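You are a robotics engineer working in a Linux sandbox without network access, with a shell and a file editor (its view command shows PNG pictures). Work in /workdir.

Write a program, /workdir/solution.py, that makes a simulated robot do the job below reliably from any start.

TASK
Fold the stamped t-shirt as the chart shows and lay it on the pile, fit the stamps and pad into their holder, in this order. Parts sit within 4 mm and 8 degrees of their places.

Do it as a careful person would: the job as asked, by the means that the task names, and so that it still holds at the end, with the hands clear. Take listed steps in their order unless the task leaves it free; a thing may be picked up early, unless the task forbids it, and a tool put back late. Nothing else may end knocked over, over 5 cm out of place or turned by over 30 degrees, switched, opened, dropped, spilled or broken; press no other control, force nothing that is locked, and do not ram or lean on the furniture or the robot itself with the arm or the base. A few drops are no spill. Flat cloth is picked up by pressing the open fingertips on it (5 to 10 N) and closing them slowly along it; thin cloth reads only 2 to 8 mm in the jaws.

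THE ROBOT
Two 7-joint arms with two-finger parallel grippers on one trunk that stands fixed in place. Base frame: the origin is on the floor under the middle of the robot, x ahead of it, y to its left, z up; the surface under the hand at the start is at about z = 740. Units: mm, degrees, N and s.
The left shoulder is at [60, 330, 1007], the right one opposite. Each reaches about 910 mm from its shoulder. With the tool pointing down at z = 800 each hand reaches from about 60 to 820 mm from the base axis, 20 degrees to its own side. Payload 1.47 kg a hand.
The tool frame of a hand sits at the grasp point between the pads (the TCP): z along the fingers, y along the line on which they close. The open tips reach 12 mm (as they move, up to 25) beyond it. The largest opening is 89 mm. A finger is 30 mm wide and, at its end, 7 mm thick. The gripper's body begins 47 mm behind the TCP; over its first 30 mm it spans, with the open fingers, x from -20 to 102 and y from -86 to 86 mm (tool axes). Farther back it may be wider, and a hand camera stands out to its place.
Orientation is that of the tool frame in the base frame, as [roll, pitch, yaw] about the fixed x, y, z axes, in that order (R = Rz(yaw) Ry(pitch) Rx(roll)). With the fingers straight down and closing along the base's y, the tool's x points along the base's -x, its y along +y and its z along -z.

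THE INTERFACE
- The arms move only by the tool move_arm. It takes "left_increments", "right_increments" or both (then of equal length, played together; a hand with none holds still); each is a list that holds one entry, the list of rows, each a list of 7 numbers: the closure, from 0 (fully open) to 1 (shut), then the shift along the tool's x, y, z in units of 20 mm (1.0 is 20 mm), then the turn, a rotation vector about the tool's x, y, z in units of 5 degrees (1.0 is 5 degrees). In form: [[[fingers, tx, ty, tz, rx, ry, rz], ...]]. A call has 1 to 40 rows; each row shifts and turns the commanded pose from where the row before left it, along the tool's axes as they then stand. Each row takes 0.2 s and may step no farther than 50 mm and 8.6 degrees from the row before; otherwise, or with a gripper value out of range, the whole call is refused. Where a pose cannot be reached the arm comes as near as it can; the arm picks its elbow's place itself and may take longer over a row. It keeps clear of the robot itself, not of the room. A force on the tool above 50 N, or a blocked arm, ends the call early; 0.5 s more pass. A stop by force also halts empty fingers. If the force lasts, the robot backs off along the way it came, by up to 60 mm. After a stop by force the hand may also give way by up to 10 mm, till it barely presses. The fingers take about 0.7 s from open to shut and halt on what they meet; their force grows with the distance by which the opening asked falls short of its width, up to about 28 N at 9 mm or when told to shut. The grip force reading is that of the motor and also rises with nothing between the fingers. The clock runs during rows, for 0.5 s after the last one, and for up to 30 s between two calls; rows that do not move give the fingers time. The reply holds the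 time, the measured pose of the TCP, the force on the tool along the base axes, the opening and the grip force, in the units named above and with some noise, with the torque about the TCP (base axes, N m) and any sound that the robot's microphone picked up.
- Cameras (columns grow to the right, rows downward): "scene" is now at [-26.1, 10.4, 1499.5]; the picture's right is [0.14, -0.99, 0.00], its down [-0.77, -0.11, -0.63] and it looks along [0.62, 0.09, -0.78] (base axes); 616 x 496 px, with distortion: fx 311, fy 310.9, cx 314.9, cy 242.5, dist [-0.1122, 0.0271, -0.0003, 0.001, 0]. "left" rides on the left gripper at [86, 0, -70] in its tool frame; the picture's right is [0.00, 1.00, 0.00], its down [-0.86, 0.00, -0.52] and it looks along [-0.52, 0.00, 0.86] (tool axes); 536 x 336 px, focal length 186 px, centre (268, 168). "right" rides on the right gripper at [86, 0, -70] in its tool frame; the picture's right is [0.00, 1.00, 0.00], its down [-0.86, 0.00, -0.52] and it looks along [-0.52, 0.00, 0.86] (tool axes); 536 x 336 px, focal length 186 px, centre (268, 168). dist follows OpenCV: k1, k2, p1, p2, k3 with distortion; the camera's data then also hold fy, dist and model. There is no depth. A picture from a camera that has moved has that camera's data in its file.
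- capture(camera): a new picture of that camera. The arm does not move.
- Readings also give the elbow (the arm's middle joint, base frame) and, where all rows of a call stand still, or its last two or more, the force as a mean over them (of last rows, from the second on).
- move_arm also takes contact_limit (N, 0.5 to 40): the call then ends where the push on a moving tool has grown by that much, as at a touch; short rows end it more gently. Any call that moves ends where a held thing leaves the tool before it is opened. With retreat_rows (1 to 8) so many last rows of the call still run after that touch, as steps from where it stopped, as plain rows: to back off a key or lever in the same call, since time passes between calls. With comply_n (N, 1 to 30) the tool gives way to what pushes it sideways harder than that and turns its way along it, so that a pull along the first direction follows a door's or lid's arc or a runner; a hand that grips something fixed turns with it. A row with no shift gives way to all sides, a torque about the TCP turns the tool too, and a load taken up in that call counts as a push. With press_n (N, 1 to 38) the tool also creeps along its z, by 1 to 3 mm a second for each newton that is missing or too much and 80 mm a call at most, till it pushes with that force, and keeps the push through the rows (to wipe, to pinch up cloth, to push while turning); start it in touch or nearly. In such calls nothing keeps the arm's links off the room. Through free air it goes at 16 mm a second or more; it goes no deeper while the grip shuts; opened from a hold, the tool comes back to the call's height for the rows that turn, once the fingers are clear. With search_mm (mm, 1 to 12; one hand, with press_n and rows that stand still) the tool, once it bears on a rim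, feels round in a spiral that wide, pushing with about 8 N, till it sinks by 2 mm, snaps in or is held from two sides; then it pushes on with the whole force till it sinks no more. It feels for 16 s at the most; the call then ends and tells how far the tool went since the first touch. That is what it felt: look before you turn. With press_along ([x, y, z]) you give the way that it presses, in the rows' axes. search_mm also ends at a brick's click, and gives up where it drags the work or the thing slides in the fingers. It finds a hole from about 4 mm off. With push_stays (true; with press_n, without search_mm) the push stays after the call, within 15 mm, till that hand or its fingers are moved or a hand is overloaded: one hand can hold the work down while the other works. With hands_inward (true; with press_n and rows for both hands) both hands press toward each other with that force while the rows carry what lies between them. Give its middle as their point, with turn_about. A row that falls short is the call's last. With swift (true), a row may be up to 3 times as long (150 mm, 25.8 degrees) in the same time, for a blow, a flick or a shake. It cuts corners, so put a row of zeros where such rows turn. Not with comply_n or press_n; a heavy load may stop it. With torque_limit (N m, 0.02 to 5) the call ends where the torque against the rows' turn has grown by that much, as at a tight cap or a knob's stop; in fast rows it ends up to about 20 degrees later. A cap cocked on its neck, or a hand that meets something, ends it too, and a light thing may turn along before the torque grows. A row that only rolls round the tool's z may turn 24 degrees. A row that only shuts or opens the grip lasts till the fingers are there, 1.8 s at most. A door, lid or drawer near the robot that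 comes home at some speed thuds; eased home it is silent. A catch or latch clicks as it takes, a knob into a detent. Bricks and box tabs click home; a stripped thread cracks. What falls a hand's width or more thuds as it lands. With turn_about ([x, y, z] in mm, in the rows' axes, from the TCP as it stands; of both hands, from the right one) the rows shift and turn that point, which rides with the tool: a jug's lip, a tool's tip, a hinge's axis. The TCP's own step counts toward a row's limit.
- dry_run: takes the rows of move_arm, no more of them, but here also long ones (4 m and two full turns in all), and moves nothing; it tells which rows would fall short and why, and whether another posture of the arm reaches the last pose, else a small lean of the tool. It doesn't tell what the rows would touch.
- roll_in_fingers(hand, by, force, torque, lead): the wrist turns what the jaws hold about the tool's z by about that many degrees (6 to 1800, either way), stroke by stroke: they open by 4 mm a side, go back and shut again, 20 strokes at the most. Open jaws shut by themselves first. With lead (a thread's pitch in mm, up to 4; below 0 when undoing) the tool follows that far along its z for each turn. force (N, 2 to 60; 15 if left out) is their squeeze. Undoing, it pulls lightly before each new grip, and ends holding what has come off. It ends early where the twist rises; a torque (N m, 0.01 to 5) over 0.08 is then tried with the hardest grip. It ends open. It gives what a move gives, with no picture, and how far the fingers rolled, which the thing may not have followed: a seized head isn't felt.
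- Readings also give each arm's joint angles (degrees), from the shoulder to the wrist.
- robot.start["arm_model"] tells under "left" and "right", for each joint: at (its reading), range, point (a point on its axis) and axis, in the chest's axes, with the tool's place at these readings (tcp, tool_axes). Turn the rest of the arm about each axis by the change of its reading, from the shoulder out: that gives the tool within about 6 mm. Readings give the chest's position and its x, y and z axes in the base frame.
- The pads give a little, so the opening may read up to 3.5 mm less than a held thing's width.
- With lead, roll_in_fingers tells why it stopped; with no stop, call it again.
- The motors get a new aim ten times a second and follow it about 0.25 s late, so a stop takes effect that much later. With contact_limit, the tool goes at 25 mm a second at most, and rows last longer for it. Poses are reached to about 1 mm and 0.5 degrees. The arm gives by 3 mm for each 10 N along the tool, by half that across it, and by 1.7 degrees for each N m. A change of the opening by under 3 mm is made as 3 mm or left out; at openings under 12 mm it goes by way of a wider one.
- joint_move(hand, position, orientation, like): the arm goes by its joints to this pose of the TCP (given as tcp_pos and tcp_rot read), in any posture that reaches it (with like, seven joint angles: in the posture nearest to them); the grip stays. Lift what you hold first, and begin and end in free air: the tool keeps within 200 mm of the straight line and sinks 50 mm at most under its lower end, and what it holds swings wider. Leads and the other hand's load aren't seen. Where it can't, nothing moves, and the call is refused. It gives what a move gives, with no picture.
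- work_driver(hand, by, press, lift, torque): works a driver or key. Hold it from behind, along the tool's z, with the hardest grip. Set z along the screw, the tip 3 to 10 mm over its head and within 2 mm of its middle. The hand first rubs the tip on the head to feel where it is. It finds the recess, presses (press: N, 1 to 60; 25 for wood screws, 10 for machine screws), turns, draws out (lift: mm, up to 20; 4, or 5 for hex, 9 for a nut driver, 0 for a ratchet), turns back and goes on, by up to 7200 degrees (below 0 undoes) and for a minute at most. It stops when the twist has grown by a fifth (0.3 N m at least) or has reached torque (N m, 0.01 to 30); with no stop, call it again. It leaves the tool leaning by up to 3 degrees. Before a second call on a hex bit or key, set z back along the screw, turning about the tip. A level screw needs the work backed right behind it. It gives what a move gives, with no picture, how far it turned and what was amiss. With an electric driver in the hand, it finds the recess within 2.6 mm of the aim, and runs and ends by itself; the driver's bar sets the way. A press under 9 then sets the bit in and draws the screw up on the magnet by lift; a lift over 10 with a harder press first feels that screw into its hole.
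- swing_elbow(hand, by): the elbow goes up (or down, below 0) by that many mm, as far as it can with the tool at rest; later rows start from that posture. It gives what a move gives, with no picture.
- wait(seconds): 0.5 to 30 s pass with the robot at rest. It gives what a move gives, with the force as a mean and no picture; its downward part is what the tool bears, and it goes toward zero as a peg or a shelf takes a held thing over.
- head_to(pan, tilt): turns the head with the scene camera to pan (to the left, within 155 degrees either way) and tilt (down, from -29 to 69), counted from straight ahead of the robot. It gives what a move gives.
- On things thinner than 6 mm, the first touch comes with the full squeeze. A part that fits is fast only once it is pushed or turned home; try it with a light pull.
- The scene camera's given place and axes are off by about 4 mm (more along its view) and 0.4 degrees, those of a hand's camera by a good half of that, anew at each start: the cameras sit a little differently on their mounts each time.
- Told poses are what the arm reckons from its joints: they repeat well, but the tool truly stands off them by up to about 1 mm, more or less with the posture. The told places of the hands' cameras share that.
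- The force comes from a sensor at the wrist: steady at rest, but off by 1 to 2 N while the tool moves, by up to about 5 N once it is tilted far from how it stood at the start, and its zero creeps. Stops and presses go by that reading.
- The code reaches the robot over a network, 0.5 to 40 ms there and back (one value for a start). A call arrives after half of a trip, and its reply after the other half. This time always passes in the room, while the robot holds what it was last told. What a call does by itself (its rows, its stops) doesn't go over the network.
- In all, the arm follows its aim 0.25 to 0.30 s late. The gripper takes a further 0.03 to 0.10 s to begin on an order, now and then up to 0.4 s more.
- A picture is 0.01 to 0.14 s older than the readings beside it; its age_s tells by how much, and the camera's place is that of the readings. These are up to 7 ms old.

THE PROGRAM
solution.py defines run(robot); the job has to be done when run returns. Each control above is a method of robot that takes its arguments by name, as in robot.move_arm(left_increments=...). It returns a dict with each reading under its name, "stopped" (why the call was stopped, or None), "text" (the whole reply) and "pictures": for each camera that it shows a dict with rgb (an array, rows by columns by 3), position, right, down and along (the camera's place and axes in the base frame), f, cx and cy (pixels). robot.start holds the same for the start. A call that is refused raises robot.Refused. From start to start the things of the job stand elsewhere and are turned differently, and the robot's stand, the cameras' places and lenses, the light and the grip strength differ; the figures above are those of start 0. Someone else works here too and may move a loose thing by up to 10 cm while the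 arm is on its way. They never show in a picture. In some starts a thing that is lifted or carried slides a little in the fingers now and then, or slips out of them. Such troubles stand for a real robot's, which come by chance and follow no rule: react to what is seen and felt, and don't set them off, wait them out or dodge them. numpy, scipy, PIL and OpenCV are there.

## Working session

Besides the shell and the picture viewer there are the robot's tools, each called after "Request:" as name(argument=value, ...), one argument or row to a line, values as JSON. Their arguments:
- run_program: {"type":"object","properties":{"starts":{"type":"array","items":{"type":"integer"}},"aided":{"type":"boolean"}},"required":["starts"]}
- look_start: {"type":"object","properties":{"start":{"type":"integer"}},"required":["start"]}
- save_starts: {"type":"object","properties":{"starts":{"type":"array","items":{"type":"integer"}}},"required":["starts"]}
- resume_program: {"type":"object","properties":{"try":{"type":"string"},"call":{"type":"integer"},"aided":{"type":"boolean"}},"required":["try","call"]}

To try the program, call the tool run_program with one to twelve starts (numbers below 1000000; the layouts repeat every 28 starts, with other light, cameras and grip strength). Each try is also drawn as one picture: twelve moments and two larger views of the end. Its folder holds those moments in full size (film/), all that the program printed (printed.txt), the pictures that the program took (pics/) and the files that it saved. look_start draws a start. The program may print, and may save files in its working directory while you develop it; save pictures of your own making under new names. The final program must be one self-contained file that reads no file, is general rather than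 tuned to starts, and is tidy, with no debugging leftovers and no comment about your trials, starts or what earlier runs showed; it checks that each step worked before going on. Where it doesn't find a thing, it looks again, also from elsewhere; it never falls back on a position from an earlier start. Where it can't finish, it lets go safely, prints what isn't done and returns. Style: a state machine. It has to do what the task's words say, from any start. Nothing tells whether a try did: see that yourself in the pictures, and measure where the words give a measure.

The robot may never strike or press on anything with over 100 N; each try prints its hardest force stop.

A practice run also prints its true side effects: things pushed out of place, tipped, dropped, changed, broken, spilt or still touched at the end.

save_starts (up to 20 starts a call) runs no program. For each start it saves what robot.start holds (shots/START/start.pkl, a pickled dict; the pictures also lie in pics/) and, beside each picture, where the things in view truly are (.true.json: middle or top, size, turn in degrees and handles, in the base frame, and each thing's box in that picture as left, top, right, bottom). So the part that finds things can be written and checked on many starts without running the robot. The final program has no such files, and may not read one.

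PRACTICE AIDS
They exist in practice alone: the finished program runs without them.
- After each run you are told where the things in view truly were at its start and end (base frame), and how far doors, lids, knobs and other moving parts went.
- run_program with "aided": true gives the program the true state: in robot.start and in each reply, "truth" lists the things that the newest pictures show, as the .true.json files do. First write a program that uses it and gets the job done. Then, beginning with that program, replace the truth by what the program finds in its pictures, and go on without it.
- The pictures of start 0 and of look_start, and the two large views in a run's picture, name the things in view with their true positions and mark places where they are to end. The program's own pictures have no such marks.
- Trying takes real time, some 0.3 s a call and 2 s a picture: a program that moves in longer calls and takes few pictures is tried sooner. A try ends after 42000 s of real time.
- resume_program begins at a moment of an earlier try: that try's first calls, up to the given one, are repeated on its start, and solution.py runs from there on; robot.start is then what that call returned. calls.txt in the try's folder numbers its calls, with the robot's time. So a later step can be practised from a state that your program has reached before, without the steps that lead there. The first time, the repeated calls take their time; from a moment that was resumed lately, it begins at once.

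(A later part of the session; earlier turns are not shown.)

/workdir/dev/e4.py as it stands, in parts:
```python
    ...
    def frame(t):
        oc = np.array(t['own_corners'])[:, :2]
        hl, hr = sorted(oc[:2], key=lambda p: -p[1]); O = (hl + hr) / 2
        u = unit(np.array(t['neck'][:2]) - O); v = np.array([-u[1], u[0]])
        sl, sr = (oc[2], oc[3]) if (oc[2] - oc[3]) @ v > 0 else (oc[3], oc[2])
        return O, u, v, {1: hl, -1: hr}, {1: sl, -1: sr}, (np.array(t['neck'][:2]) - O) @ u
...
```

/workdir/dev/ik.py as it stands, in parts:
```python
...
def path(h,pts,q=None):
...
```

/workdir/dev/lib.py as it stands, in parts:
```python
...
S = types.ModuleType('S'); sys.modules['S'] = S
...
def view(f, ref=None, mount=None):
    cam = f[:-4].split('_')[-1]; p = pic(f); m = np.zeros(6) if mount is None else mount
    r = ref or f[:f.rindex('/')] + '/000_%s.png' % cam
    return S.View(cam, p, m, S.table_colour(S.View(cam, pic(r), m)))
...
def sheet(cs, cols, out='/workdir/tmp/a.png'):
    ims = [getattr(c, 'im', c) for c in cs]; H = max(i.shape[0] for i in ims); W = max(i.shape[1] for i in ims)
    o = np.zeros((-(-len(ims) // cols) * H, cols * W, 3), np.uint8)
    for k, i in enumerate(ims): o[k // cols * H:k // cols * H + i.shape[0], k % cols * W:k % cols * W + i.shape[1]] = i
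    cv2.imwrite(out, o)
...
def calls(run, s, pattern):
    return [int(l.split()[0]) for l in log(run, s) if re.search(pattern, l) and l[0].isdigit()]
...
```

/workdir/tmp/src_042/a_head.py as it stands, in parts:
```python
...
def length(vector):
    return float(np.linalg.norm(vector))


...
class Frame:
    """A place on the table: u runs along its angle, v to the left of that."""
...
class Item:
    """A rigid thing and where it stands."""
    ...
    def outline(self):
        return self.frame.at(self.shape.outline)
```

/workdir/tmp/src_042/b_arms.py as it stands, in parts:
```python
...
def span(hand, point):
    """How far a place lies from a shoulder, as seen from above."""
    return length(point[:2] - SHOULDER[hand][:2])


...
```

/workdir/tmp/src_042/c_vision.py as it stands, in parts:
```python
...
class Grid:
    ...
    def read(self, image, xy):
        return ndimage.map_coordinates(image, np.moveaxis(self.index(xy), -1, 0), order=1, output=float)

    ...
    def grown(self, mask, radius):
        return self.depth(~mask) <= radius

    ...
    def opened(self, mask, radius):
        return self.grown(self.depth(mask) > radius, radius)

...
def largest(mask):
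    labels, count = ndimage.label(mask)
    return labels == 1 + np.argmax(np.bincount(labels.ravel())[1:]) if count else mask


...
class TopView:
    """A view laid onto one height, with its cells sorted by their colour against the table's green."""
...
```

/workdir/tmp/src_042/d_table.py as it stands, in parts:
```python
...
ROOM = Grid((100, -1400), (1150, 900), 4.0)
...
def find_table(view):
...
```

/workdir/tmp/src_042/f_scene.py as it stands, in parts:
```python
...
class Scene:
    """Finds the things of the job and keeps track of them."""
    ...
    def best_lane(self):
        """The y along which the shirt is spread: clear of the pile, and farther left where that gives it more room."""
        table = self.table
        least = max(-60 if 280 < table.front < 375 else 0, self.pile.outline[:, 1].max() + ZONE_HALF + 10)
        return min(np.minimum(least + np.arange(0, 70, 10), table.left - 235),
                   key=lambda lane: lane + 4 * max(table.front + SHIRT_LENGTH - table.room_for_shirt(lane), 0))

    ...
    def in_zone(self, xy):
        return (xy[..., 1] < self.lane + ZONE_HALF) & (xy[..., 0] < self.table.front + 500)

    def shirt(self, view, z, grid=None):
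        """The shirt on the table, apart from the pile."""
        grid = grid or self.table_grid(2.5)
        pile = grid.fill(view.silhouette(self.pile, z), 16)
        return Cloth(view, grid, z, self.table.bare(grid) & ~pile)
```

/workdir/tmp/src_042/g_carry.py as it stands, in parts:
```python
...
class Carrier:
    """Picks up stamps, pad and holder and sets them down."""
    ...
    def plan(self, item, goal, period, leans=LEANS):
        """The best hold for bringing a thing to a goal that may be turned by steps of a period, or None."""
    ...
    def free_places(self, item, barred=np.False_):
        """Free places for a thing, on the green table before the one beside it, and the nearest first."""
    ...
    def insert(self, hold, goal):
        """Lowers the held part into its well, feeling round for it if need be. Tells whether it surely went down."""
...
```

```bash
cd /workdir && cat src/d_table.py; cat tmp/t30.py; cat dev/lib.py | head -60
```

```text
# ---------------------------------------------------------------- the table

ROOM = Grid((100, -1400), (1150, 900), 4.0)
TABLE_WIDTH = 1400.0


@dataclass
class Table:
    """The green table, the chart on it and the bare part of the table beside it."""
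    front: float
    left: float
    right: float
    chart: Frame
    chart_width: float
    spare: np.ndarray

    @property
    def outline(self):
        return np.array([[self.front, self.left], [self.front, self.right],
                         [self.front + 680, self.right], [self.front + 680, self.left]])

    def room_for_shirt(self, y):
        """How far ahead the chart lets the collar of a shirt come, spread in a lane about this y."""
        foot = self.chart.at([(0, v) for v in np.linspace(-1, 1, 60) * self.chart_width / 2])
        aside = np.abs(foot[:, 1] - y)
        return (foot[:, 0] + 0.4 * np.maximum(aside - 55, 0))[aside < 260].min(initial=self.front + 560)

    def chart_gap(self, points):
        """The least distance of these points from the chart, which leans back."""
        ahead, aside = self.chart.local(points[:, :2]).T
        height = points[:, 2] - TABLE
        return np.max([CHART_SLOPE * height - ahead, np.abs(aside) - self.chart_width / 2,
                       height - CHART_HEIGHT], axis=0).min()

    def allows(self, hand, pose):
        body = pose.at(BODY)
        return (in_reach(hand, pose) and not cramped(hand, pose) and 8 < twist(hand, pose) < 352
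                and span(OTHER[hand], pose.point) > 265
                and self.chart_gap(body) > 5 and body[:, 1].min() > self.left - TABLE_WIDTH + 25)

    def bare(self, grid):
        """The cells of a grid that lie on the table, before the chart or beside it."""
        ahead, aside = np.moveaxis(self.chart.local(grid.xy), -1, 0)
        return grid.fill(self.outline, 40) & ((ahead < 70) | (np.abs(aside) > self.chart_width / 2 + 60))


def find_table(view):
    top = TopView(view, ROOM, TABLE)
    green = largest(ROOM.opened(top.green & (top.light > 0.45) | top.cloth & (ROOM.xy[..., 0] < 750), 10))
    xs, ys = ROOM.xy[..., 0], ROOM.xy[..., 1]
    columns = green.sum(axis=0) * ROOM.cell > 150
    if columns.sum() * ROOM.cell < 600:
        return None
    front = np.percentile(np.where(green, xs, np.inf).min(axis=0)[columns], 35)
    rows = (ROOM.us > front + 30) & (ROOM.us < front + 400)
    left = np.percentile(np.where(green, ys, -1e4).max(axis=1)[rows], 70)
    right = np.percentile(np.where(green, ys, 1e4).min(axis=1)[rows], 10)

    behind = (xs > front + 330) & (xs < front + 640) & (ys < left - 60) & (ys > right + 60)
    paper = behind & top.seen & (top.light > 1.2) & ~(top.green | top.cloth | top.wood)
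    paper = largest(ROOM.opened(ROOM.closed(paper, 20), 12))
    if not paper.any():
        return None
    hull = cv2.approxPolyDP(cv2.convexHull(np.float32(ROOM.xy[paper])), 7, True)[:, 0].astype(float)
    start, end = max(zip(hull, np.roll(hull, -1, axis=0)),
                     key=lambda edge: (edge[0] - edge[1])[1] - 2 * abs((edge[0] - edge[1])[0]))
    chart = Frame((start + end) / 2, bearing(start - end) - 90)

    beside = top.seen & (ys > left + 40) & (ys < left + 460) & (xs > front - 20) & (xs < front + 500)
    even = np.abs(ROOM.blur(top.light, 4) / ROOM.blur(top.light, 14) - 1) < 0.07
    spare = beside & even & (top.red > 0.13) & (top.red < 0.4) & (top.light > 0.6)
    return Table(front, left, right, chart, length(end - start) + 60, ROOM.opened(spare, 20))


# t30.py run:start:call ... : raw pictures, enlarged
import sys; sys.path.insert(0,'/workdir/dev')
from lib import *
ims=[]
for a in sys.argv[2:]:
    r,s,n=a.split(':'); im=cv2.imread(rfile(r,s,int(n))); im=cv2.resize(im,None,fx=1.5,fy=1.5,interpolation=cv2.INTER_CUBIC); cv2.putText(im,a,(3,14),0,0.5,(0,0,255),1); ims.append(im)
sheet(ims,int(sys.argv[1]))
"""Loads the sources as one module, plus helpers for offline checks."""
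import glob, json, pickle, sys, types, time
import numpy as np, cv2
S = types.ModuleType('S'); sys.modules['S'] = S
exec(compile(''.join(open(f).read() for f in sorted(glob.glob('/workdir/src/[a-z]_*.py'))), 'src', 'exec'), S.__dict__)
def pic(f):
    p = json.load(open(f[:-4] + '.json')); p['rgb'] = cv2.imread(f)[:, :, ::-1].copy(); return p
def view(f, ref=None, mount=None):
    cam = f[:-4].split('_')[-1]; p = pic(f); m = np.zeros(6) if mount is None else mount
    r = ref or f[:f.rindex('/')] + '/000_%s.png' % cam
    return S.View(cam, p, m, S.table_colour(S.View(cam, pic(r), m)))
def truth(n):
    t = {}
    for c in ('left', 'right', 'scene'):
        t.update({x['name']: x for x in json.load(open(f'/workdir/shots/{n}/pics/000_{c}.true.json'))['things']})
    return t
class Canvas:
    def __init__(s, v, grid, z=742, zoom=1):
        s.g, s.k = grid, zoom; rgb, seen = v.rectify(grid, z)
        s.im = np.clip(rgb * 230 / np.percentile(rgb[seen], 99.5) * (0.4 + 0.6 * seen[..., None]), 0, 255).astype(np.uint8)[::-1, ::-1, ::-1].copy()
        s.im = cv2.resize(s.im, None, fx=zoom, fy=zoom, interpolation=cv2.INTER_CUBIC)
    def px(s, xy):
        i = (np.array(s.g.shape) - 1 - s.g.index(np.asarray(xy, float)) + 0.5) * s.k - 0.5
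        return np.int32(np.round(i[..., ::-1]))
    def poly(s, xy, col=(0, 0, 255), closed=True): cv2.polylines(s.im, [s.px(xy)], closed, col, 1)
    def dot(s, xy, col=(0, 0, 255), r=3): cv2.circle(s.im, tuple(map(int, s.px(xy))), r, col, -1)
    def mask(s, m, col=(255, 0, 255)):
        m = cv2.resize(np.uint8(m[::-1, ::-1]), s.im.shape[1::-1], interpolation=cv2.INTER_NEAREST)
        cv2.drawContours(s.im, cv2.findContours(m, cv2.RETR_LIST, cv2.CHAIN_APPROX_NONE)[0], -1, col, 1)
    def text(s, t, row=0, col=(255, 255, 255)): cv2.putText(s.im, str(t), (3, 12 + 13 * row), 0, 0.42, col, 1)
def sheet(cs, cols, out='/workdir/tmp/a.png'):
    ims = [getattr(c, 'im', c) for c in cs]; H = max(i.shape[0] for i in ims); W = max(i.shape[1] for i in ims)
    o = np.zeros((-(-len(ims) // cols) * H, cols * W, 3), np.uint8)
    for k, i in enumerate(ims): o[k // cols * H:k // cols * H + i.shape[0], k % cols * W:k % cols * W + i.shape[1]] = i
    cv2.imwrite(out, o)
import re, os
def log(run, s):
    return open(f'/workdir/runs/{run}_start{s}/log.txt').read().split('\n')
def truths(run, s):
    """call number -> {name: thing} as last seen"""
    out, now = {}, {}
    for l in open(f'/workdir/runs/{run}_start{s}/truth.jsonl'):
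        r = json.loads(l); now = dict(now)
        for t in r['things']: now[t['name'].split()[0] if 'fabric' in t['name'] else t['name']] = t
        out[r['n']] = now
    return out
def state(run, s, n):
    ks = sorted(int(re.findall(r'state_(\d+)', f)[0]) for f in glob.glob(f'/workdir/runs/{run}_start{s}/state_*.pkl'))
    k = max(k for k in ks if k <= n); return pickle.load(open(f'/workdir/runs/{run}_start{s}/state_{k}.pkl', 'rb'))[1]
def rview(run, s, n, later=False):
    f = rfile(run, s, n); cam = f[:-4].split('_')[-1]; d = state(run, s, n + 40 * later)
    return S.View(cam, pic(f), d['mounts'][cam], d['colours'][cam])
def calls(run, s, pattern):
    return [int(l.split()[0]) for l in log(run, s) if re.search(pattern, l) and l[0].isdigit()]
KEY = {'square stamp': 'square', 'round stamp': 'round', 'hexagon stamp': 'hexagon', 'oblong stamp': 'oblong', 'ink pad': 'fabric', 'holder': 'stamp holder'}
def rfile(run, s, n):
    P = sorted((p for p in glob.glob(f'/workdir/runs/{run}_start{s}/pics/*.png') if '/000_' not in p), key=lambda p: int(p.split('/')[-1].split('_')[0]))
    C = calls(run, s, ' PIC '); return P[C.index(n) + len(P) - len(C)]
def titem(shape, t):
    x = t.get(KEY[shape.name])
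```

```bash
cd /workdir && ls runs/042_start608/pics | grep png | tr '\n' ' '; echo; ls runs/042_start610/pics | grep png | tr '\n' ' ' | cut -c1-3500; cat runs/042_start608/pics/$(ls runs/042_start608/pics | grep json | head -8 | tail -1)
```

```text
000_left.png 000_right.png 000_scene.png 006_scene.png 008_scene.png 010_right.png 013_right.png 017_left.png 019_left.png 022_left.png 024_left.png 027_left.png 029_left.png 035_right.png 039_left.png 041_left.png 054_left.png 056_left.png 072_left.png 075_left.png 089_left.png 091_left.png 105_left.png 108_left.png 119_left.png 124_scene.png 126_right.png 136_scene.png 138_right.png 145_scene.png 155_scene.png 166_scene.png 167_scene.png 176_scene.png 186_scene.png 187_scene.png 197_right.png 205_right.png 207_right.png 215_scene.png 217_scene.png 222_right.png 224_right.png 232_right.png 241_right.png 247_right.png 253_right.png 257_left.png 266_left.png 268_left.png 272_left.png 274_left.png 278_left.png 280_left.png 284_left.png 287_left.png 291_left.png 293_left.png 297_left.png 299_left.png 303_left.png 305_left.png 309_left.png 312_left.png 314_left.png 316_left.png 323_left.png 331_left.png 333_left.png 339_left.png 346_left.png 349_left.png 355_left.png 362_left.png 364_left.png 371_left.png 378_left.png 380_left.png 382_left.png 384_left.png 393_left.png 400_left.png 408_left.png 415_left.png 423_left.png 429_left.png 436_left.png 444_left.png 451_left.png 459_left.png 466_left.png 474_left.png 481_left.png 488_left.png 495_left.png 502_left.png 508_left.png 516_left.png 522_left.png 528_left.png 535_left.png 542_left.png 550_left.png 557_left.png 563_left.png 570_left.png 577_left.png 584_left.png 
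000_left.png 000_right.png 000_scene.png 006_scene.png 008_scene.png 010_right.png 013_right.png 017_left.png 019_left.png 022_left.png 024_left.png 026_left.png 030_right.png 034_left.png 037_left.png 039_left.png 042_left.png 054_left.png 056_left.png 061_left.png 063_left.png 067_right.png 070_right.png 072_right.png 085_right.png 089_left.png 100_left.png 105_scene.png 107_left.png 109_left.png 111_left.png 114_left.png 116_left.png 118_left.png 120_left.png 122_left.png 124_left.png 127_left.png 129_left.png 131_left.png 133_left.png 135_left.png 138_left.png 140_left.png 144_right.png 146_right.png 148_right.png 152_left.png 154_left.png 156_left.png 158_left.png 169_left.png 173_scene.png 175_left.png 177_left.png 179_left.png 181_left.png 183_left.png 185_left.png 188_left.png 190_left.png 192_left.png 194_left.png 196_left.png 198_left.png 200_left.png 203_left.png 205_left.png 208_right.png 210_right.png 213_right.png 215_right.png 218_left.png 220_left.png 222_left.png 226_scene.png 228_right.png 235_scene.png 245_scene.png 258_scene.png 259_scene.png 267_scene.png 275_scene.png 276_scene.png 288_right.png 296_right.png 298_right.png 306_scene.png 308_scene.png 313_right.png 315_right.png 325_right.png 334_right.png 342_right.png 349_right.png 352_scene.png 354_left.png 356_left.png 358_left.png 360_left.png 362_left.png 364_left.png 366_left.png 368_left.png 370_left.png 372_left.png 374_left.png 376_left.png 378_left.png 380_left.png 384_right.png 386_right.png 388_right.png 391_left.png 393_left.png 395_left.png 397_left.png 408_left.png 412_scene.png 414_left.png 416_left.png 418_left.png 420_left.png 422_left.png 424_left.png 426_left.png 428_left.png 430_left.png 432_left.png 434_left.png 436_left.png 440_right.png 442_right.png 444_right.png 446_right.png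 448_right.png 451_left.png 453_left.png 455_left.png 457_scene.png 459_left.png 461_left.png 463_left.png 465_left.png 467_left.png 469_left.png 471_left.png 473_left.png 475_left.png 477_left.png 479_left.png 481_left.png 486_right.png 488_right.png 490_right.png 492_right.png 495_left.png 497_left.png 499_left.png 501_left.png 504_right.png 511_right.png 518_scene.png 520_left.png 522_left.png 524_left.png 526_left.png 528_left.png 530_left.png 532_left.png 534_left.png 536_left.png 538_left.png 540_left.png 542_left.png 545_right.png 547_right.png 549_right.png 551_right.png 555_left.png 557_left.png 559_left.png 561_left.png 563_left.png 571_left.png 579_scene.png 581_left.png 583_left.png 585_left.png 587_left.png 589_left.png 591_left.png 593_left.png 595_left.png 597_left.png 599_left.png 601_left.png 603_left.png 606_right.png 608_right.png 610_right.png 613_left.png 615_left.png 617_left.png 620_left.png 622_left.png 628_left.png 636_scene.png 638_left.png 640_left.png 642_left.png 644_left.png 646_left.png 648_left.png 650_left.png 652_left.png 654_left.png 656_left.png 658_left.png 660_left.png 662_left.png 664_left.png 667_right.png 669_right.png 671_right.png 673_right.png 676_left.png 678_left.png 680_left.png 683_left.png 685_left.png 691_left.png 700_scene.png 702_left.png 704_left.png 706_left.png 708_left.png 710_left.png 712_left.png 714_left.png 716_left.png 719_right.png 721_right.png 723_right.png 726_left.png 728_left.png 730_left.png 732_left.png 752_left.png 754_scene.png 756_left.png 758_left.png 760_left.png 762_left.png 764_left.png 766_left.png 768_left.png 770_left.png 772_left.png 775_right.png 777_right.png 779_right.png 781_right.png 7
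{"position": [574.9, 213.8, 993.4], "right": [0.9407, -0.3393, -0.0054], "down": [-0.2872, -0.8047, 0.5198], "along": [-0.1807, -0.4873, -0.8543], "f": 186.2, "cx": 268.0, "cy": 168.0, "age_s": 0.128}
```

```bash
cd /workdir && cat > tmp/t50.py <<'E'
# t50.py run start cols scale names... : raw pictures by file number
import sys,glob; sys.path.insert(0,'/workdir/dev')
from lib import *
r,s,cols,k=sys.argv[1],sys.argv[2],int(sys.argv[3]),float(sys.argv[4]); ims=[]
for n in sys.argv[5:]:
    f=glob.glob(f'/workdir/runs/{r}_start{s}/pics/{int(n):03d}_*.png')[0]
    im=cv2.resize(cv2.imread(f),None,fx=k,fy=k,interpolation=cv2.INTER_CUBIC); cv2.putText(im,f.split('/')[-1],(3,14),0,0.5,(0,0,255),1); ims.append(im)
sheet(ims,cols)
E
python tmp/t50.py 042 610 3 1.0 34 37 39 42 54 56 61 63 67 70 72 85; cp tmp/a.png tmp/b.png; python tmp/t50.py 042 610 3 1.0 89 100 105 107 109 111 114 116 118
```

```text
(no output)
```

View /workdir/tmp/b.png

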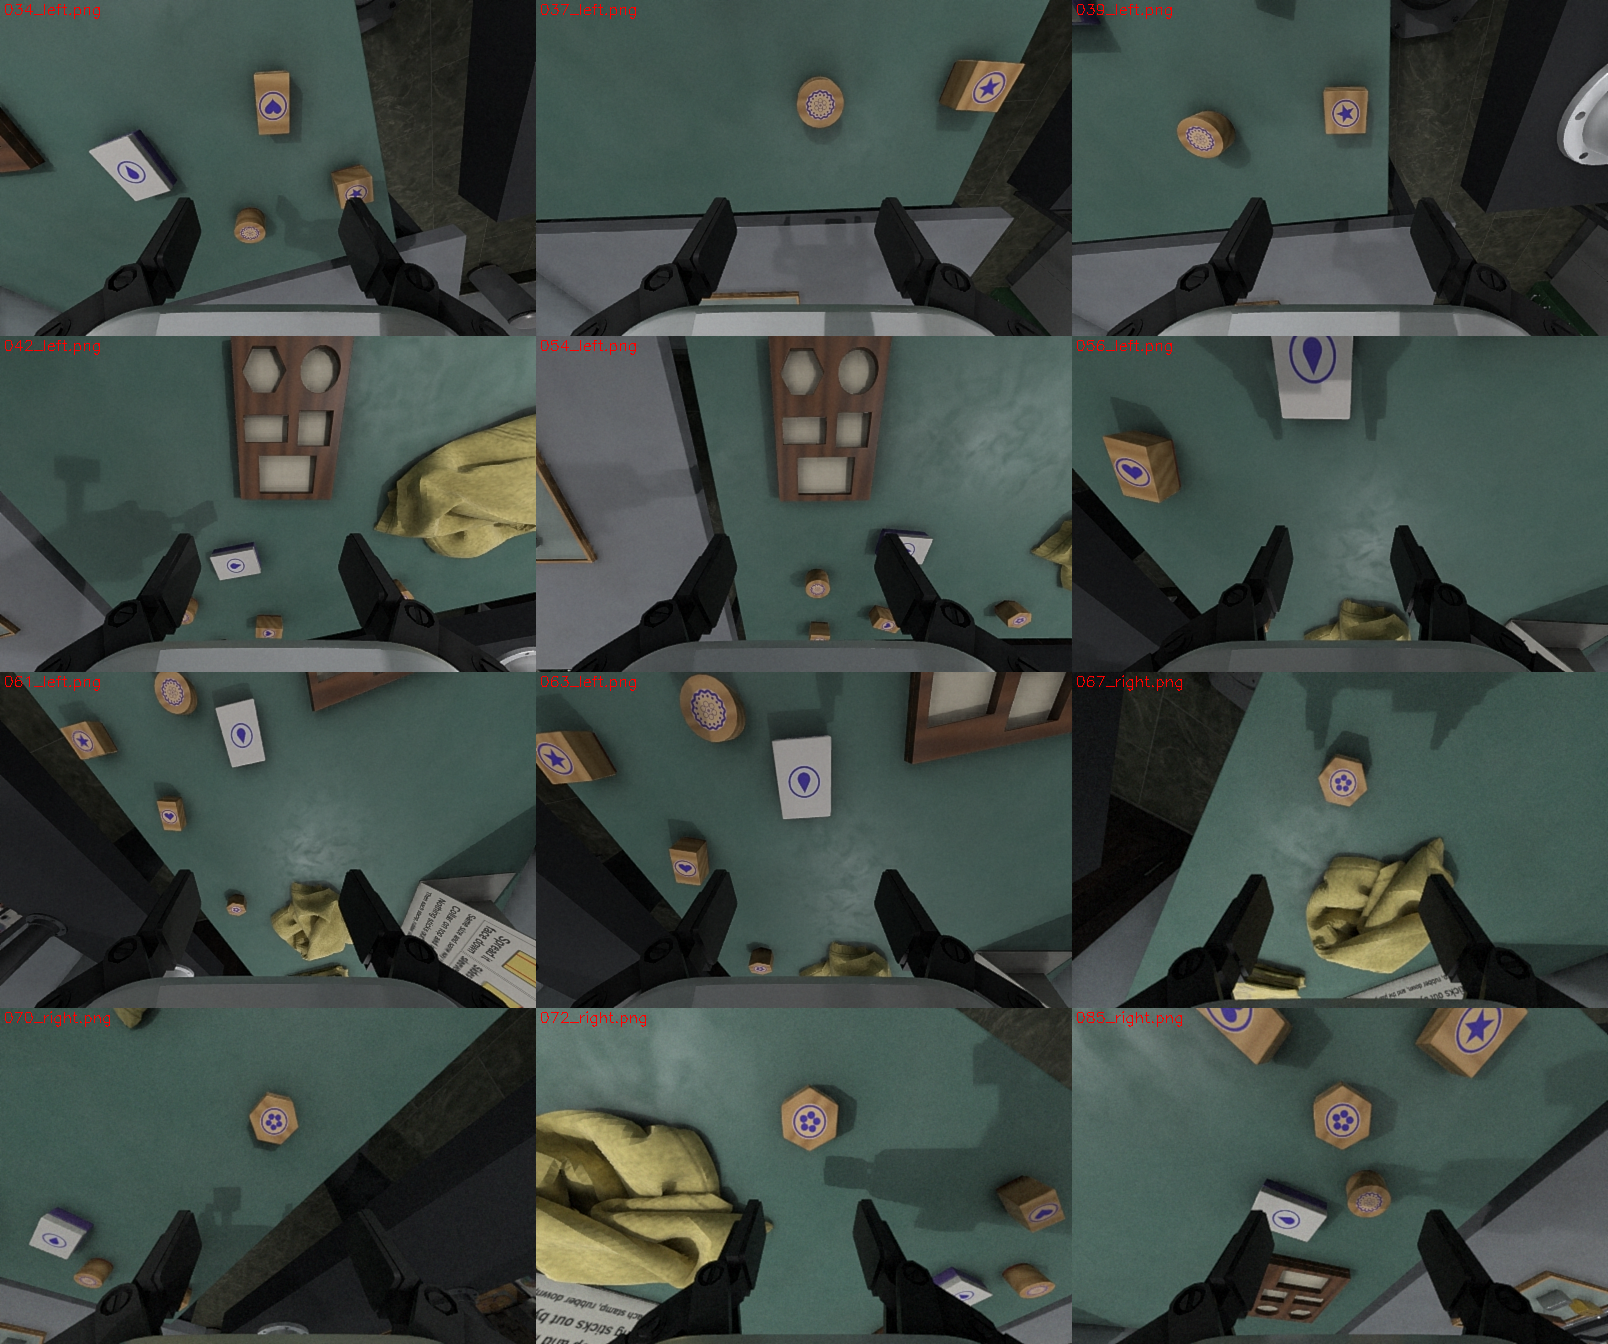

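View /workdir/tmp/a.png

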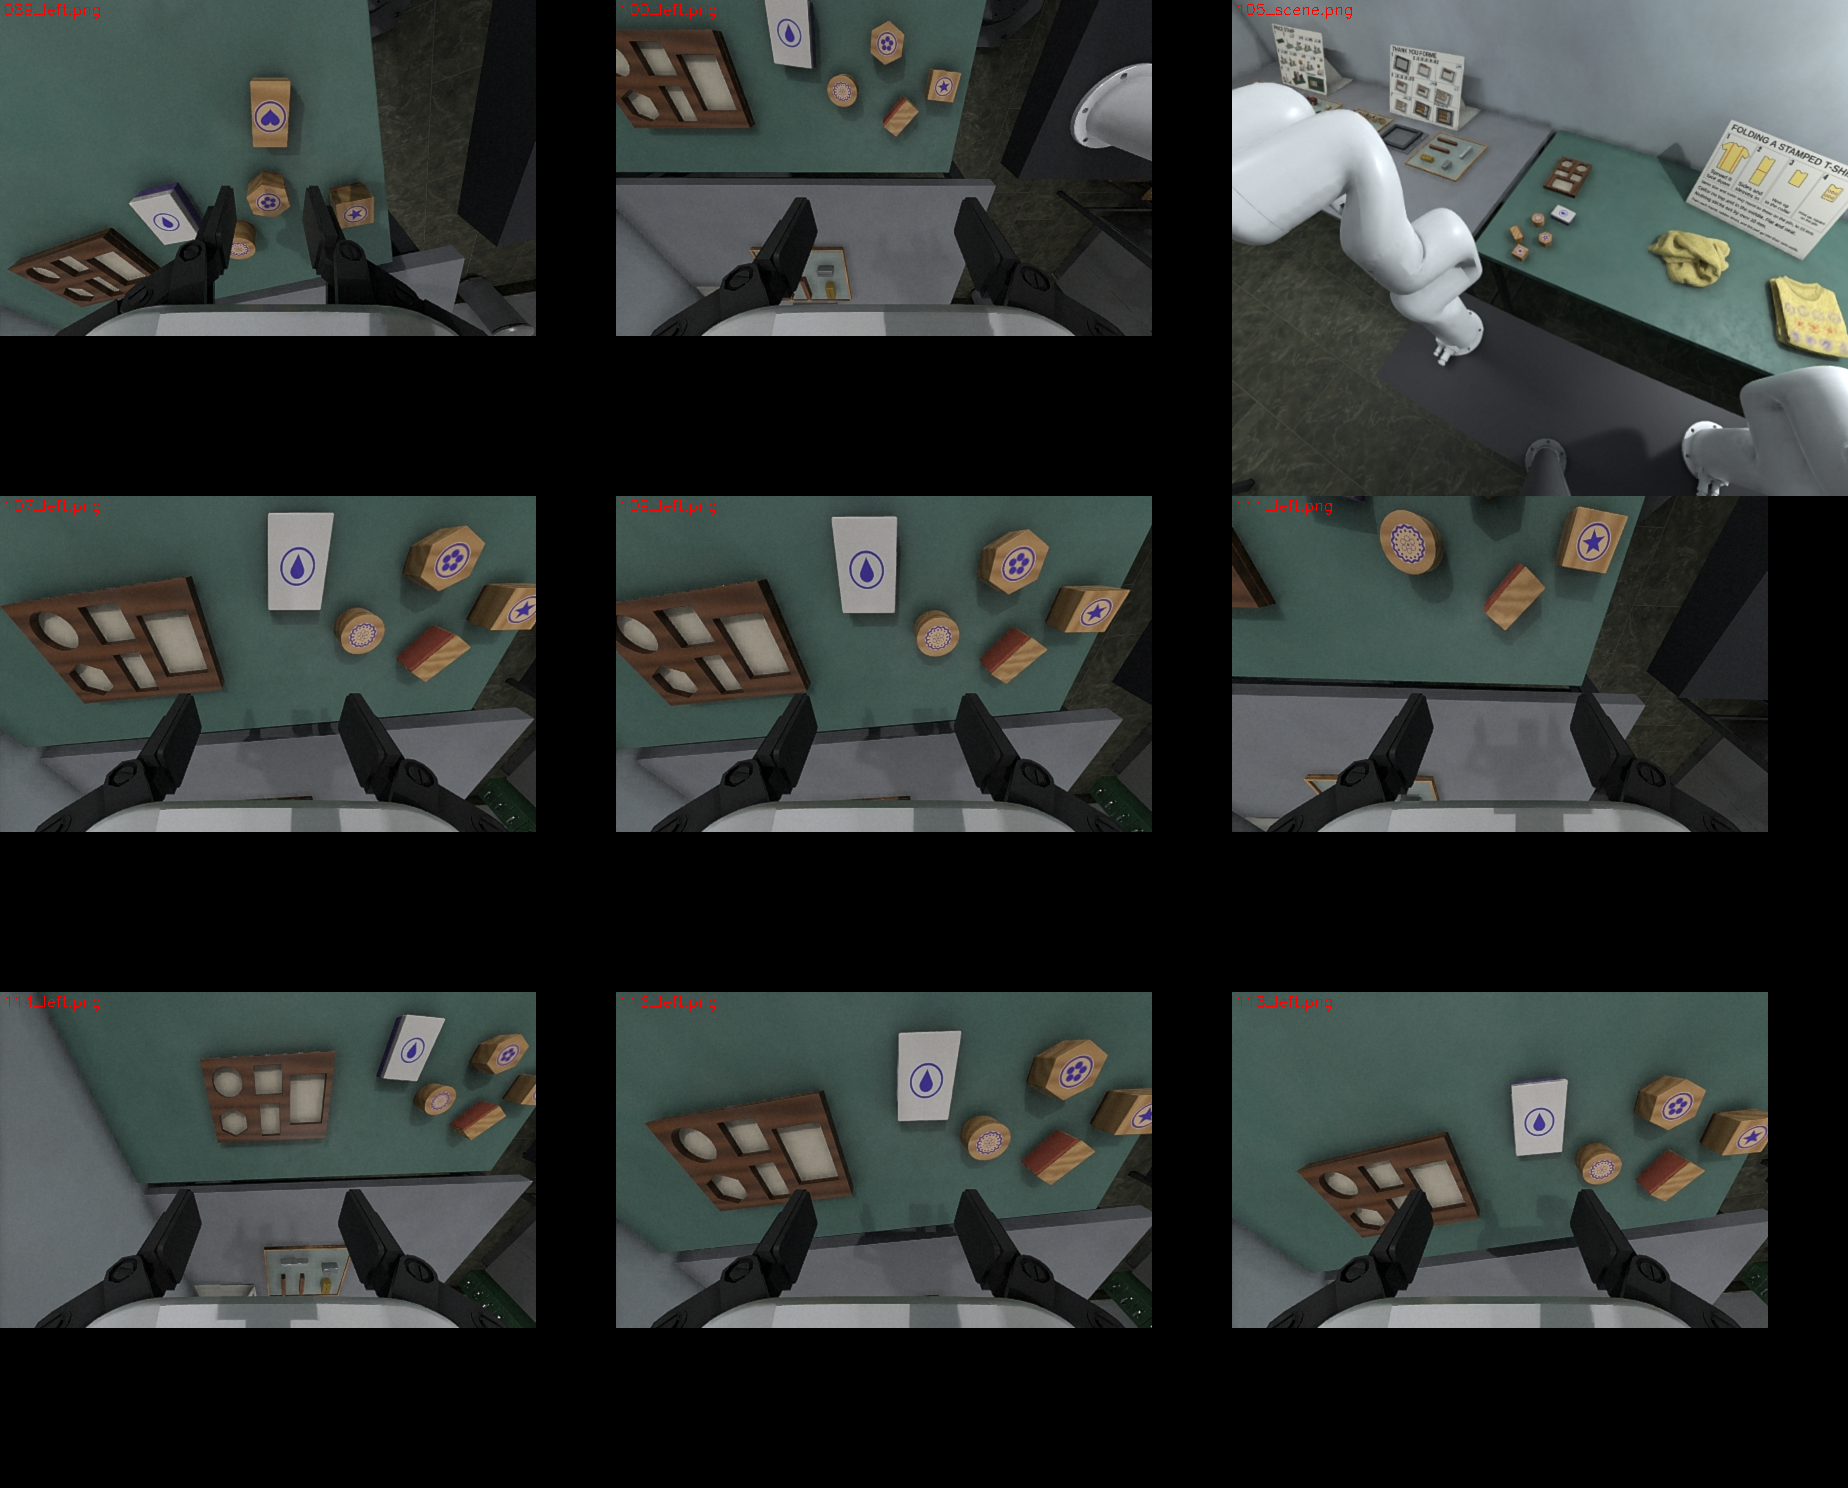

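```bash
cd /workdir && python tmp/t50.py 042 608 3 1.0 41 54 253 257 266 268 272 274 278; grep -n "" runs/042_start608/calls.txt | sed -n '228,262p' | cut -d: -f2 | tr '\n' ';'; for n in 041 054 257 266 268 272; do cat runs/042_start608/pics/${n}_left.json; echo; done
```

```text
228 466.9 s capture;229 469.1 s move_arm;230 469.1 s capture;231 470.4 s move_arm;232 472.0 s move_arm;233 473.5 s move_arm;234 473.5 s capture;235 475.7 s move_arm;236 475.7 s capture;237 477.0 s move_arm;238 478.4 s move_arm;239 479.7 s move_arm;240 479.7 s capture;241 481.9 s move_arm;242 482.0 s capture;243 483.3 s move_arm;244 484.6 s move_arm;245 486.8 s move_arm;246 486.8 s capture;247 488.8 s move_arm;248 488.8 s capture;249 490.1 s move_arm;250 491.7 s move_arm;251 493.2 s move_arm;252 493.2 s capture;253 495.2 s move_arm;254 495.2 s capture;255 496.5 s move_arm;256 497.9 s move_arm;257 499.4 s move_arm;258 499.4 s capture;259 502.1 s move_arm;260 502.1 s capture;261 503.3 s move_arm;262 504.9 s move_arm;{"position": [594.7, 172.9, 987.5], "right": [-0.0971, -0.9953, 0.001], "down": [-0.8497, 0.0835, 0.5206], "along": [-0.5183, 0.0496, -0.8538], "f": 186.2, "cx": 268.0, "cy": 168.0, "age_s": 0.137}
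{"position": [740.8, 241.6, 984.8], "right": [0.9977, 0.0048, 0.0671], "down": [-0.0316, -0.8465, 0.5315], "along": [0.0594, -0.5324, -0.8445], "f": 186.2, "cx": 268.0, "cy": 168.0, "age_s": 0.108}
{"position": [745.8, 158.0, 988.7], "right": [-0.9993, -0.0115, -0.0356], "down": [-0.028, 0.8605, 0.5088], "along": [0.0249, 0.5094, -0.8601], "f": 186.2, "cx": 268.0, "cy": 168.0, "age_s": 0.135}
{"position": [698.6, 115.2, 1102.2], "right": [-0.9993, -0.0166, -0.0349], "down": [-0.0323, 0.8563, 0.5154], "along": [0.0214, 0.5163, -0.8562], "f": 186.2, "cx": 268.0, "cy": 168.0, "age_s": 0.108}
{"position": [772.8, 142.1, 994.1], "right": [-0.9899, -0.0477, -0.1336], "down": [-0.1075, 0.8667, 0.4871], "along": [0.0926, 0.4965, -0.8631], "f": 186.2, "cx": 268.0, "cy": 168.0, "age_s": 0.121}
{"position": [711.3, 121.7, 1093.6], "right": [-0.9973, -0.0176, -0.0712], "down": [-0.051, 0.8635, 0.5018], "along": [0.0526, 0.5041, -0.862], "f": 186.2, "cx": 268.0, "cy": 168.0, "age_s": 0.113}
```

View /workdir/tmp/a.png

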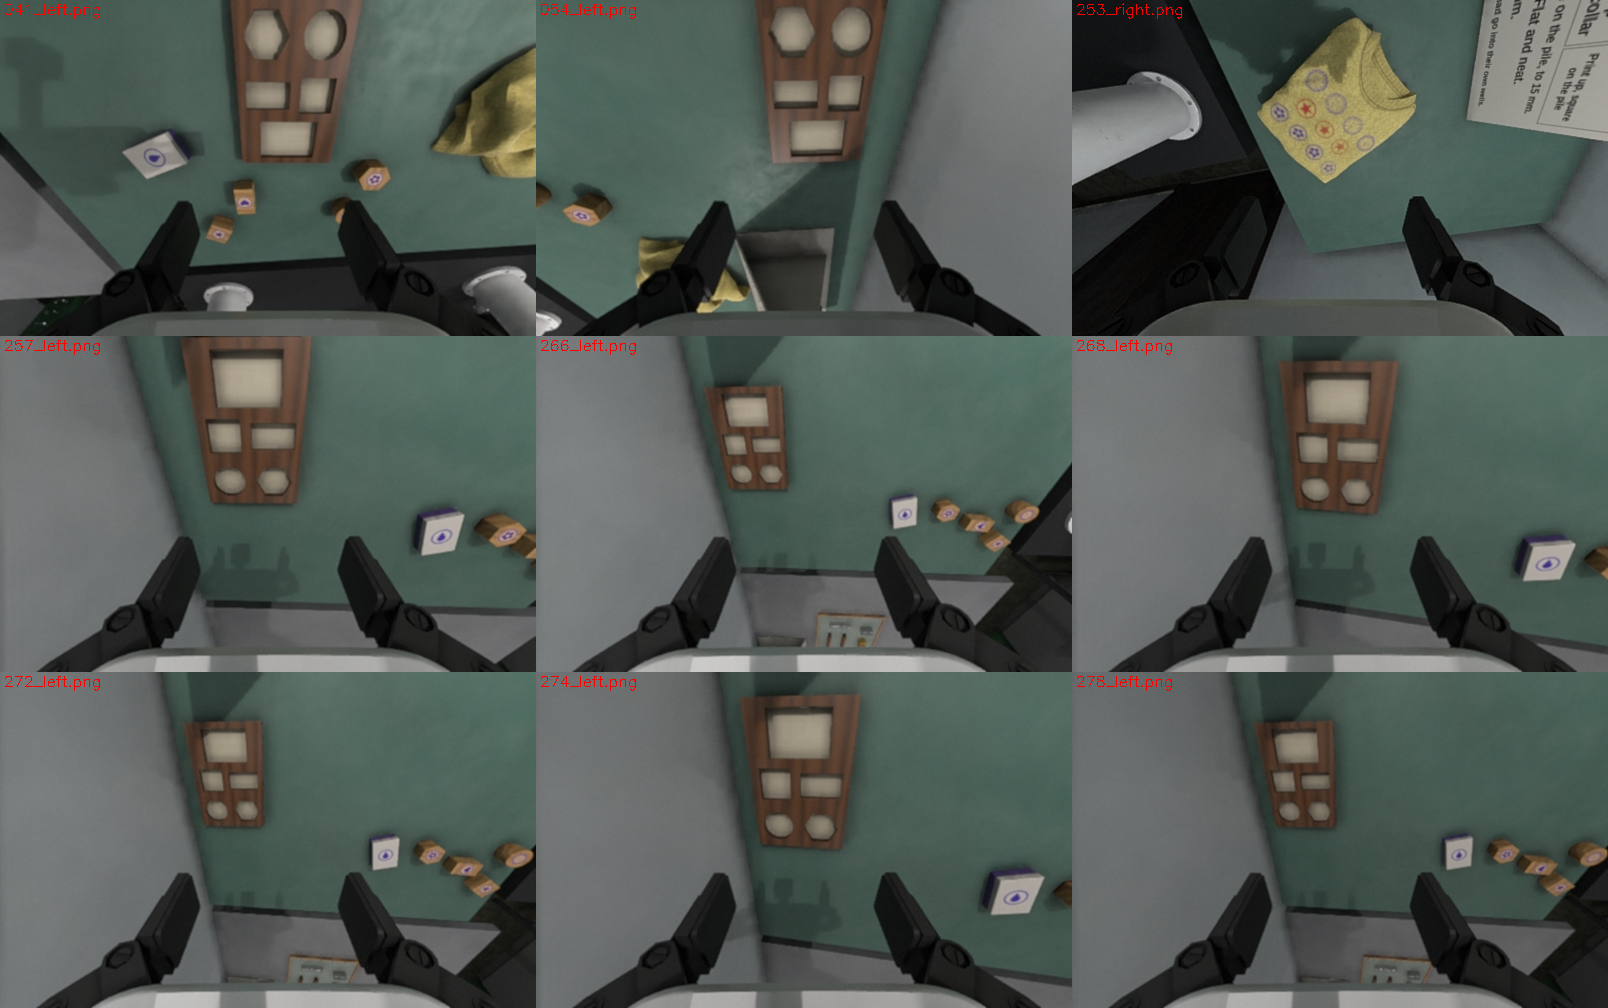

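```bash
cd /workdir
cat > tmp/t51.py <<'E'
import sys,glob; sys.path.insert(0,'/workdir/dev')
from lib import *
for s in range(600,612):
    f=sorted(glob.glob(f'/workdir/runs/042_start{s}/pics/*_scene.png'))[2]
    v=view(f); t=S.find_table(v)
    top=S.TopView(v,S.ROOM,S.TABLE); g=S.largest(S.ROOM.opened(top.green&(top.light>0.3),10))
    cols=(S.ROOM.vs<t.left-40)&(S.ROOM.vs>t.left-260)
    back=np.where(g,S.ROOM.xy[...,0],0).max(axis=0)[cols]
    print(s,round(t.front),round(t.left),'back-front',np.percentile(back,[20,50,80]).round()-t.front, 'chart',t.chart.origin.round())
E
python tmp/t51.py; cat dev/x6.py; grep -n "front + \|front -" src/*.py | cut -c1-170
```

```text
600 240 504 back-front [700. 704. 704.] chart [ 648. -114.]
601 352 400 back-front [704. 704. 704.] chart [ 842. -336.]
602 312 360 back-front [712. 712. 712.] chart [ 770. -362.]
603 252 496 back-front [692. 696. 696.] chart [ 664. -130.]
604 252 512 back-front [704. 704. 708.] chart [ 714. -194.]
605 356 400 back-front [692. 692. 692.] chart [ 802. -294.]
606 304 564 back-front [704. 704. 708.] chart [ 784. -104.]
607 356 408 back-front [704. 704. 704.] chart [ 758. -326.]
608 200 556 back-front [700. 700. 700.] chart [ 628. -328.]
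609 196 571 back-front [700. 704. 704.] chart [ 612. -284.]
610 300 456 back-front [704. 704. 704.] chart [ 764. -344.]
611 300 548 back-front [700. 700. 700.] chart [ 714. -196.]

MOST = {'FIT': 10}; STOP = ('FEEL',)
_clear = Job.clear
def clear(self):
    s = _clear(self)
    return State.RETURN_HOLDER if s is State.OPEN_OUT else s
Job.clear = clear
src/d_table.py:20:                         [self.front + 680, self.right], [self.front + 680, self.left]])
src/d_table.py:26:        return (foot[:, 0] + 0.4 * np.maximum(aside - 55, 0))[aside < 260].min(initial=self.front + 560)
src/d_table.py:55:    rows = (ROOM.us > front + 30) & (ROOM.us < front + 400)
src/d_table.py:59:    behind = (xs > front + 330) & (xs < front + 640) & (ys < left - 60) & (ys > right + 60)
src/d_table.py:69:    beside = top.seen & (ys > left + 40) & (ys < left + 460) & (xs > front - 20) & (xs < front + 500)
src/f_scene.py:35:        return Grid((front - 80, left - TABLE_WIDTH), (front + 640, left + 460), cell)
src/f_scene.py:64:                   key=lambda lane: lane + 4 * max(table.front + SHIRT_LENGTH - table.room_for_shirt(lane), 0))
src/f_scene.py:69:            spot = np.array([self.table.front + 230, y])
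src/f_scene.py:143:                yield from self.labels_about(np.array([self.table.front + ahead, self.table.left - y]))
src/f_scene.py:248:        return (xy[..., 1] < self.lane + ZONE_HALF) & (xy[..., 0] < self.table.front + 500)
src/g_pile.py:102:                and all(frame.origin[0] > table.front + 60 + doubt for frame in frames[1:]))
src/h_fold.py:114:        x, lane, start = self.scene.table.front + 170, self.scene.lane, self.arms.pose(RIGHT)
src/h_fold.py:140:        end = min(self.room - 100, self.scene.table.front + 390)
src/h_fold.py:149:        return max(self.scene.table.front + 5 - self.hem.origin[0], 0)
src/h_fold.py:152:        return cloth.grid.xy[..., 0] > self.scene.table.front + 14
src/h_fold.py:171:        far = min(self.room - 15, 800, front + 442)
src/h_fold.py:172:        self.abreast(half, [(front + 170, 160), (far - 140, 380 - tail), (far - 140, 465 - tail)])
src/i_job.py:121:        station = Frame(np.array([max(scene.table.front + 115, 440), self.folder.packet.origin[1] - 215]), 180)
```

```bash
cd /workdir && cat > tmp/t52.py <<'E'
import sys,glob,types; sys.path.insert(0,'/workdir/dev')
from lib import *
from dataclasses import replace
f=sorted(glob.glob('/workdir/runs/042_start608/pics/*_scene.png'))[2]
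v=view(f); t=S.find_table(v)
sc=S.Scene(None,None); sc.table=t
I=lambda sh,x,y,a:S.Item(sh,S.Frame(np.array([x,y],float),a))
sc.holder=I(S.HOLDER,549,150,174); sc.pile=I(S.PILE,380,-403,-64+90)
sc.parts={i.shape:i for i in (I(S.ROUND,354,64,166),I(S.SQUARE,332,286,-122),I(S.HEXAGON,426,35,-4),I(S.OBLONG,402,228,87),I(S.PAD,489,338,-164))}
sc.lane=sc.best_lane(); print('lane',sc.lane,t.front,t.left)
sc.heap=sc.shirt(v,750).outline[::4]
c=S.Carrier(None,None,sc)
barred=S.ROOM.grown(sc.in_zone(S.ROOM.xy),8)
P=c.free_places(sc.holder,barred)
for p in P[:90:3]: 
    pl=c.plan(sc.holder,p,180); print(p.frame.origin,p.frame.angle,round(S.length(p.top-sc.holder.top)),round(S.span('left',p.top)),pl and (pl[0],pl[1].frame.angle))
E
python tmp/t52.py | cut -c1-200
```

```text
lane 14.685414746199172 200.0 556.0
[772. 152.] 90 223 734 (Hold(hand='left', closing=90, width=73.5, middle=(0.5, -25.2), lean=0), 270)
[772. 120.] 90 225 742 (Hold(hand='left', closing=270, width=73.5, middle=(0.5, -25.2), lean=-8), 270)
[772. 200.] 90 229 724 (Hold(hand='left', closing=90, width=73.5, middle=(0.5, -25.2), lean=0), 270)
[772.  72.] 90 236 757 (Hold(hand='left', closing=270, width=73.5, middle=(0.5, -25.2), lean=-24), 270)
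[788. 136.] 90 239 753 (Hold(hand='left', closing=270, width=73.5, middle=(0.5, -25.2), lean=-24), 270)
[788. 184.] 90 241 742 (Hold(hand='left', closing=90, width=73.5, middle=(0.5, -25.2), lean=16), 270)
[772. 248.] 90 244 717 (Hold(hand='left', closing=90, width=73.5, middle=(0.5, -25.2), lean=0), 270)
[788.  88.] 90 247 767 None
[772. 264.] 90 250 715 (Hold(hand='left', closing=90, width=73.5, middle=(0.5, -25.2), lean=0), 270)
[788. 232.] 90 253 735 (Hold(hand='left', closing=90, width=73.5, middle=(0.5, -25.2), lean=0), 270)
[804. 136.] 90 255 769 None
[804. 120.] 90 257 773 None
[772. 280.] 90 258 714 (Hold(hand='left', closing=90, width=73.5, middle=(0.5, -25.2), lean=0), 270)
[676. 376.] 0 259 618 (Hold(hand='left', closing=90, width=73.5, middle=(0.5, -25.2), lean=0), 180)
[644. 392.] 90 260 587 (Hold(hand='left', closing=90, width=73.5, middle=(0.5, -25.2), lean=0), 270)
[804. 216.] 90 263 753 None
[660. 392.] 0 266 603 (Hold(hand='left', closing=90, width=73.5, middle=(0.5, -25.2), lean=0), 180)
[804.  72.] 90 267 787 None
[628. 408.] 90 270 573 (Hold(hand='left', closing=90, width=73.5, middle=(0.5, -25.2), lean=0), 270)
[788. 280.] 90 272 730 (Hold(hand='left', closing=90, width=73.5, middle=(0.5, -25.2), lean=0), 270)
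[676. 392.] 90 273 619 (Hold(hand='left', closing=90, width=73.5, middle=(0.5, -25.2), lean=0), 270)
[772. 312.] 90 276 712 (Hold(hand='left', closing=90, width=73.5, middle=(0.5, -25.2), lean=0), 270)
[788.   8.] 90 278 796 None
[660. 408.] 0 281 605 (Hold(hand='left', closing=90, width=73.5, middle=(0.5, -25.2), lean=0), 180)
[692. 392.] 90 281 635 (Hold(hand='left', closing=90, width=73.5, middle=(0.5, -25.2), lean=0), 270)
[628. 424.] 90 285 576 (Hold(hand='left', closing=90, width=73.5, middle=(0.5, -25.2), lean=0), 270)
[804. 280.] 90 286 746 None
[788. 312.] 90 289 728 (Hold(hand='left', closing=90, width=73.5, middle=(0.5, -25.2), lean=0), 270)
[644. 424.] 0 290 592 (Hold(hand='left', closing=90, width=73.5, middle=(0.5, -25.2), lean=0), 180)
[692. 408.] 0 295 637 (Hold(hand='left', closing=90, width=73.5, middle=(0.5, -25.2), lean=0), 180)
```

```bash
cd /workdir && python - <<'E'
import glob
P=sorted(p.split('/')[-1] for p in glob.glob('runs/042_start608/pics/*.png') if '/000_' not in p)
L=open('runs/042_start608/calls.txt').read().split('\n'); k=0
for l in L:
    if not l: continue
    n=int(l.split()[0]); x=''
    if 'capture' in l: x=P[k]; k+=1
    if 208<n<232 or 36<n<52: print(l,x)
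E
ls runs/042_start608/film
```

```text
37 67.2 s move_arm 
38 68.2 s move_arm 
39 69.7 s move_arm 
40 70.7 s move_arm 
41 72.0 s move_arm 
42 73.9 s move_arm 
43 73.9 s capture 054_left.png
44 77.2 s move_arm 
45 77.2 s capture 056_left.png
46 80.4 s move_arm 
47 81.8 s move_arm 
48 83.5 s move_arm 
49 85.9 s move_arm 
50 94.9 s move_arm 
51 95.7 s move_arm 
209 434.4 s move_arm 
210 436.1 s move_arm 
211 436.1 s capture 247_right.png
212 438.9 s move_arm 
213 442.2 s move_arm 
214 445.9 s move_arm 
215 447.7 s move_arm 
216 447.7 s capture 253_right.png
217 450.1 s move_arm 
218 451.4 s joint_move 
219 454.6 s move_arm 
220 454.6 s capture 257_left.png
221 456.5 s move_arm 
222 457.9 s move_arm 
223 459.7 s move_arm 
224 461.3 s move_arm 
225 463.6 s move_arm 
226 465.2 s move_arm 
227 466.9 s move_arm 
228 466.9 s capture 266_left.png
229 469.1 s move_arm 
230 469.1 s capture 268_left.png
231 470.4 s move_arm 
00_0s.png
01_41s.png
02_80s.png
03_135s.png
04_201s.png
05_274s.png
06_331s.png
07_439s.png
08_516s.png
09_639s.png
10_747s.png
11_876s.png
```

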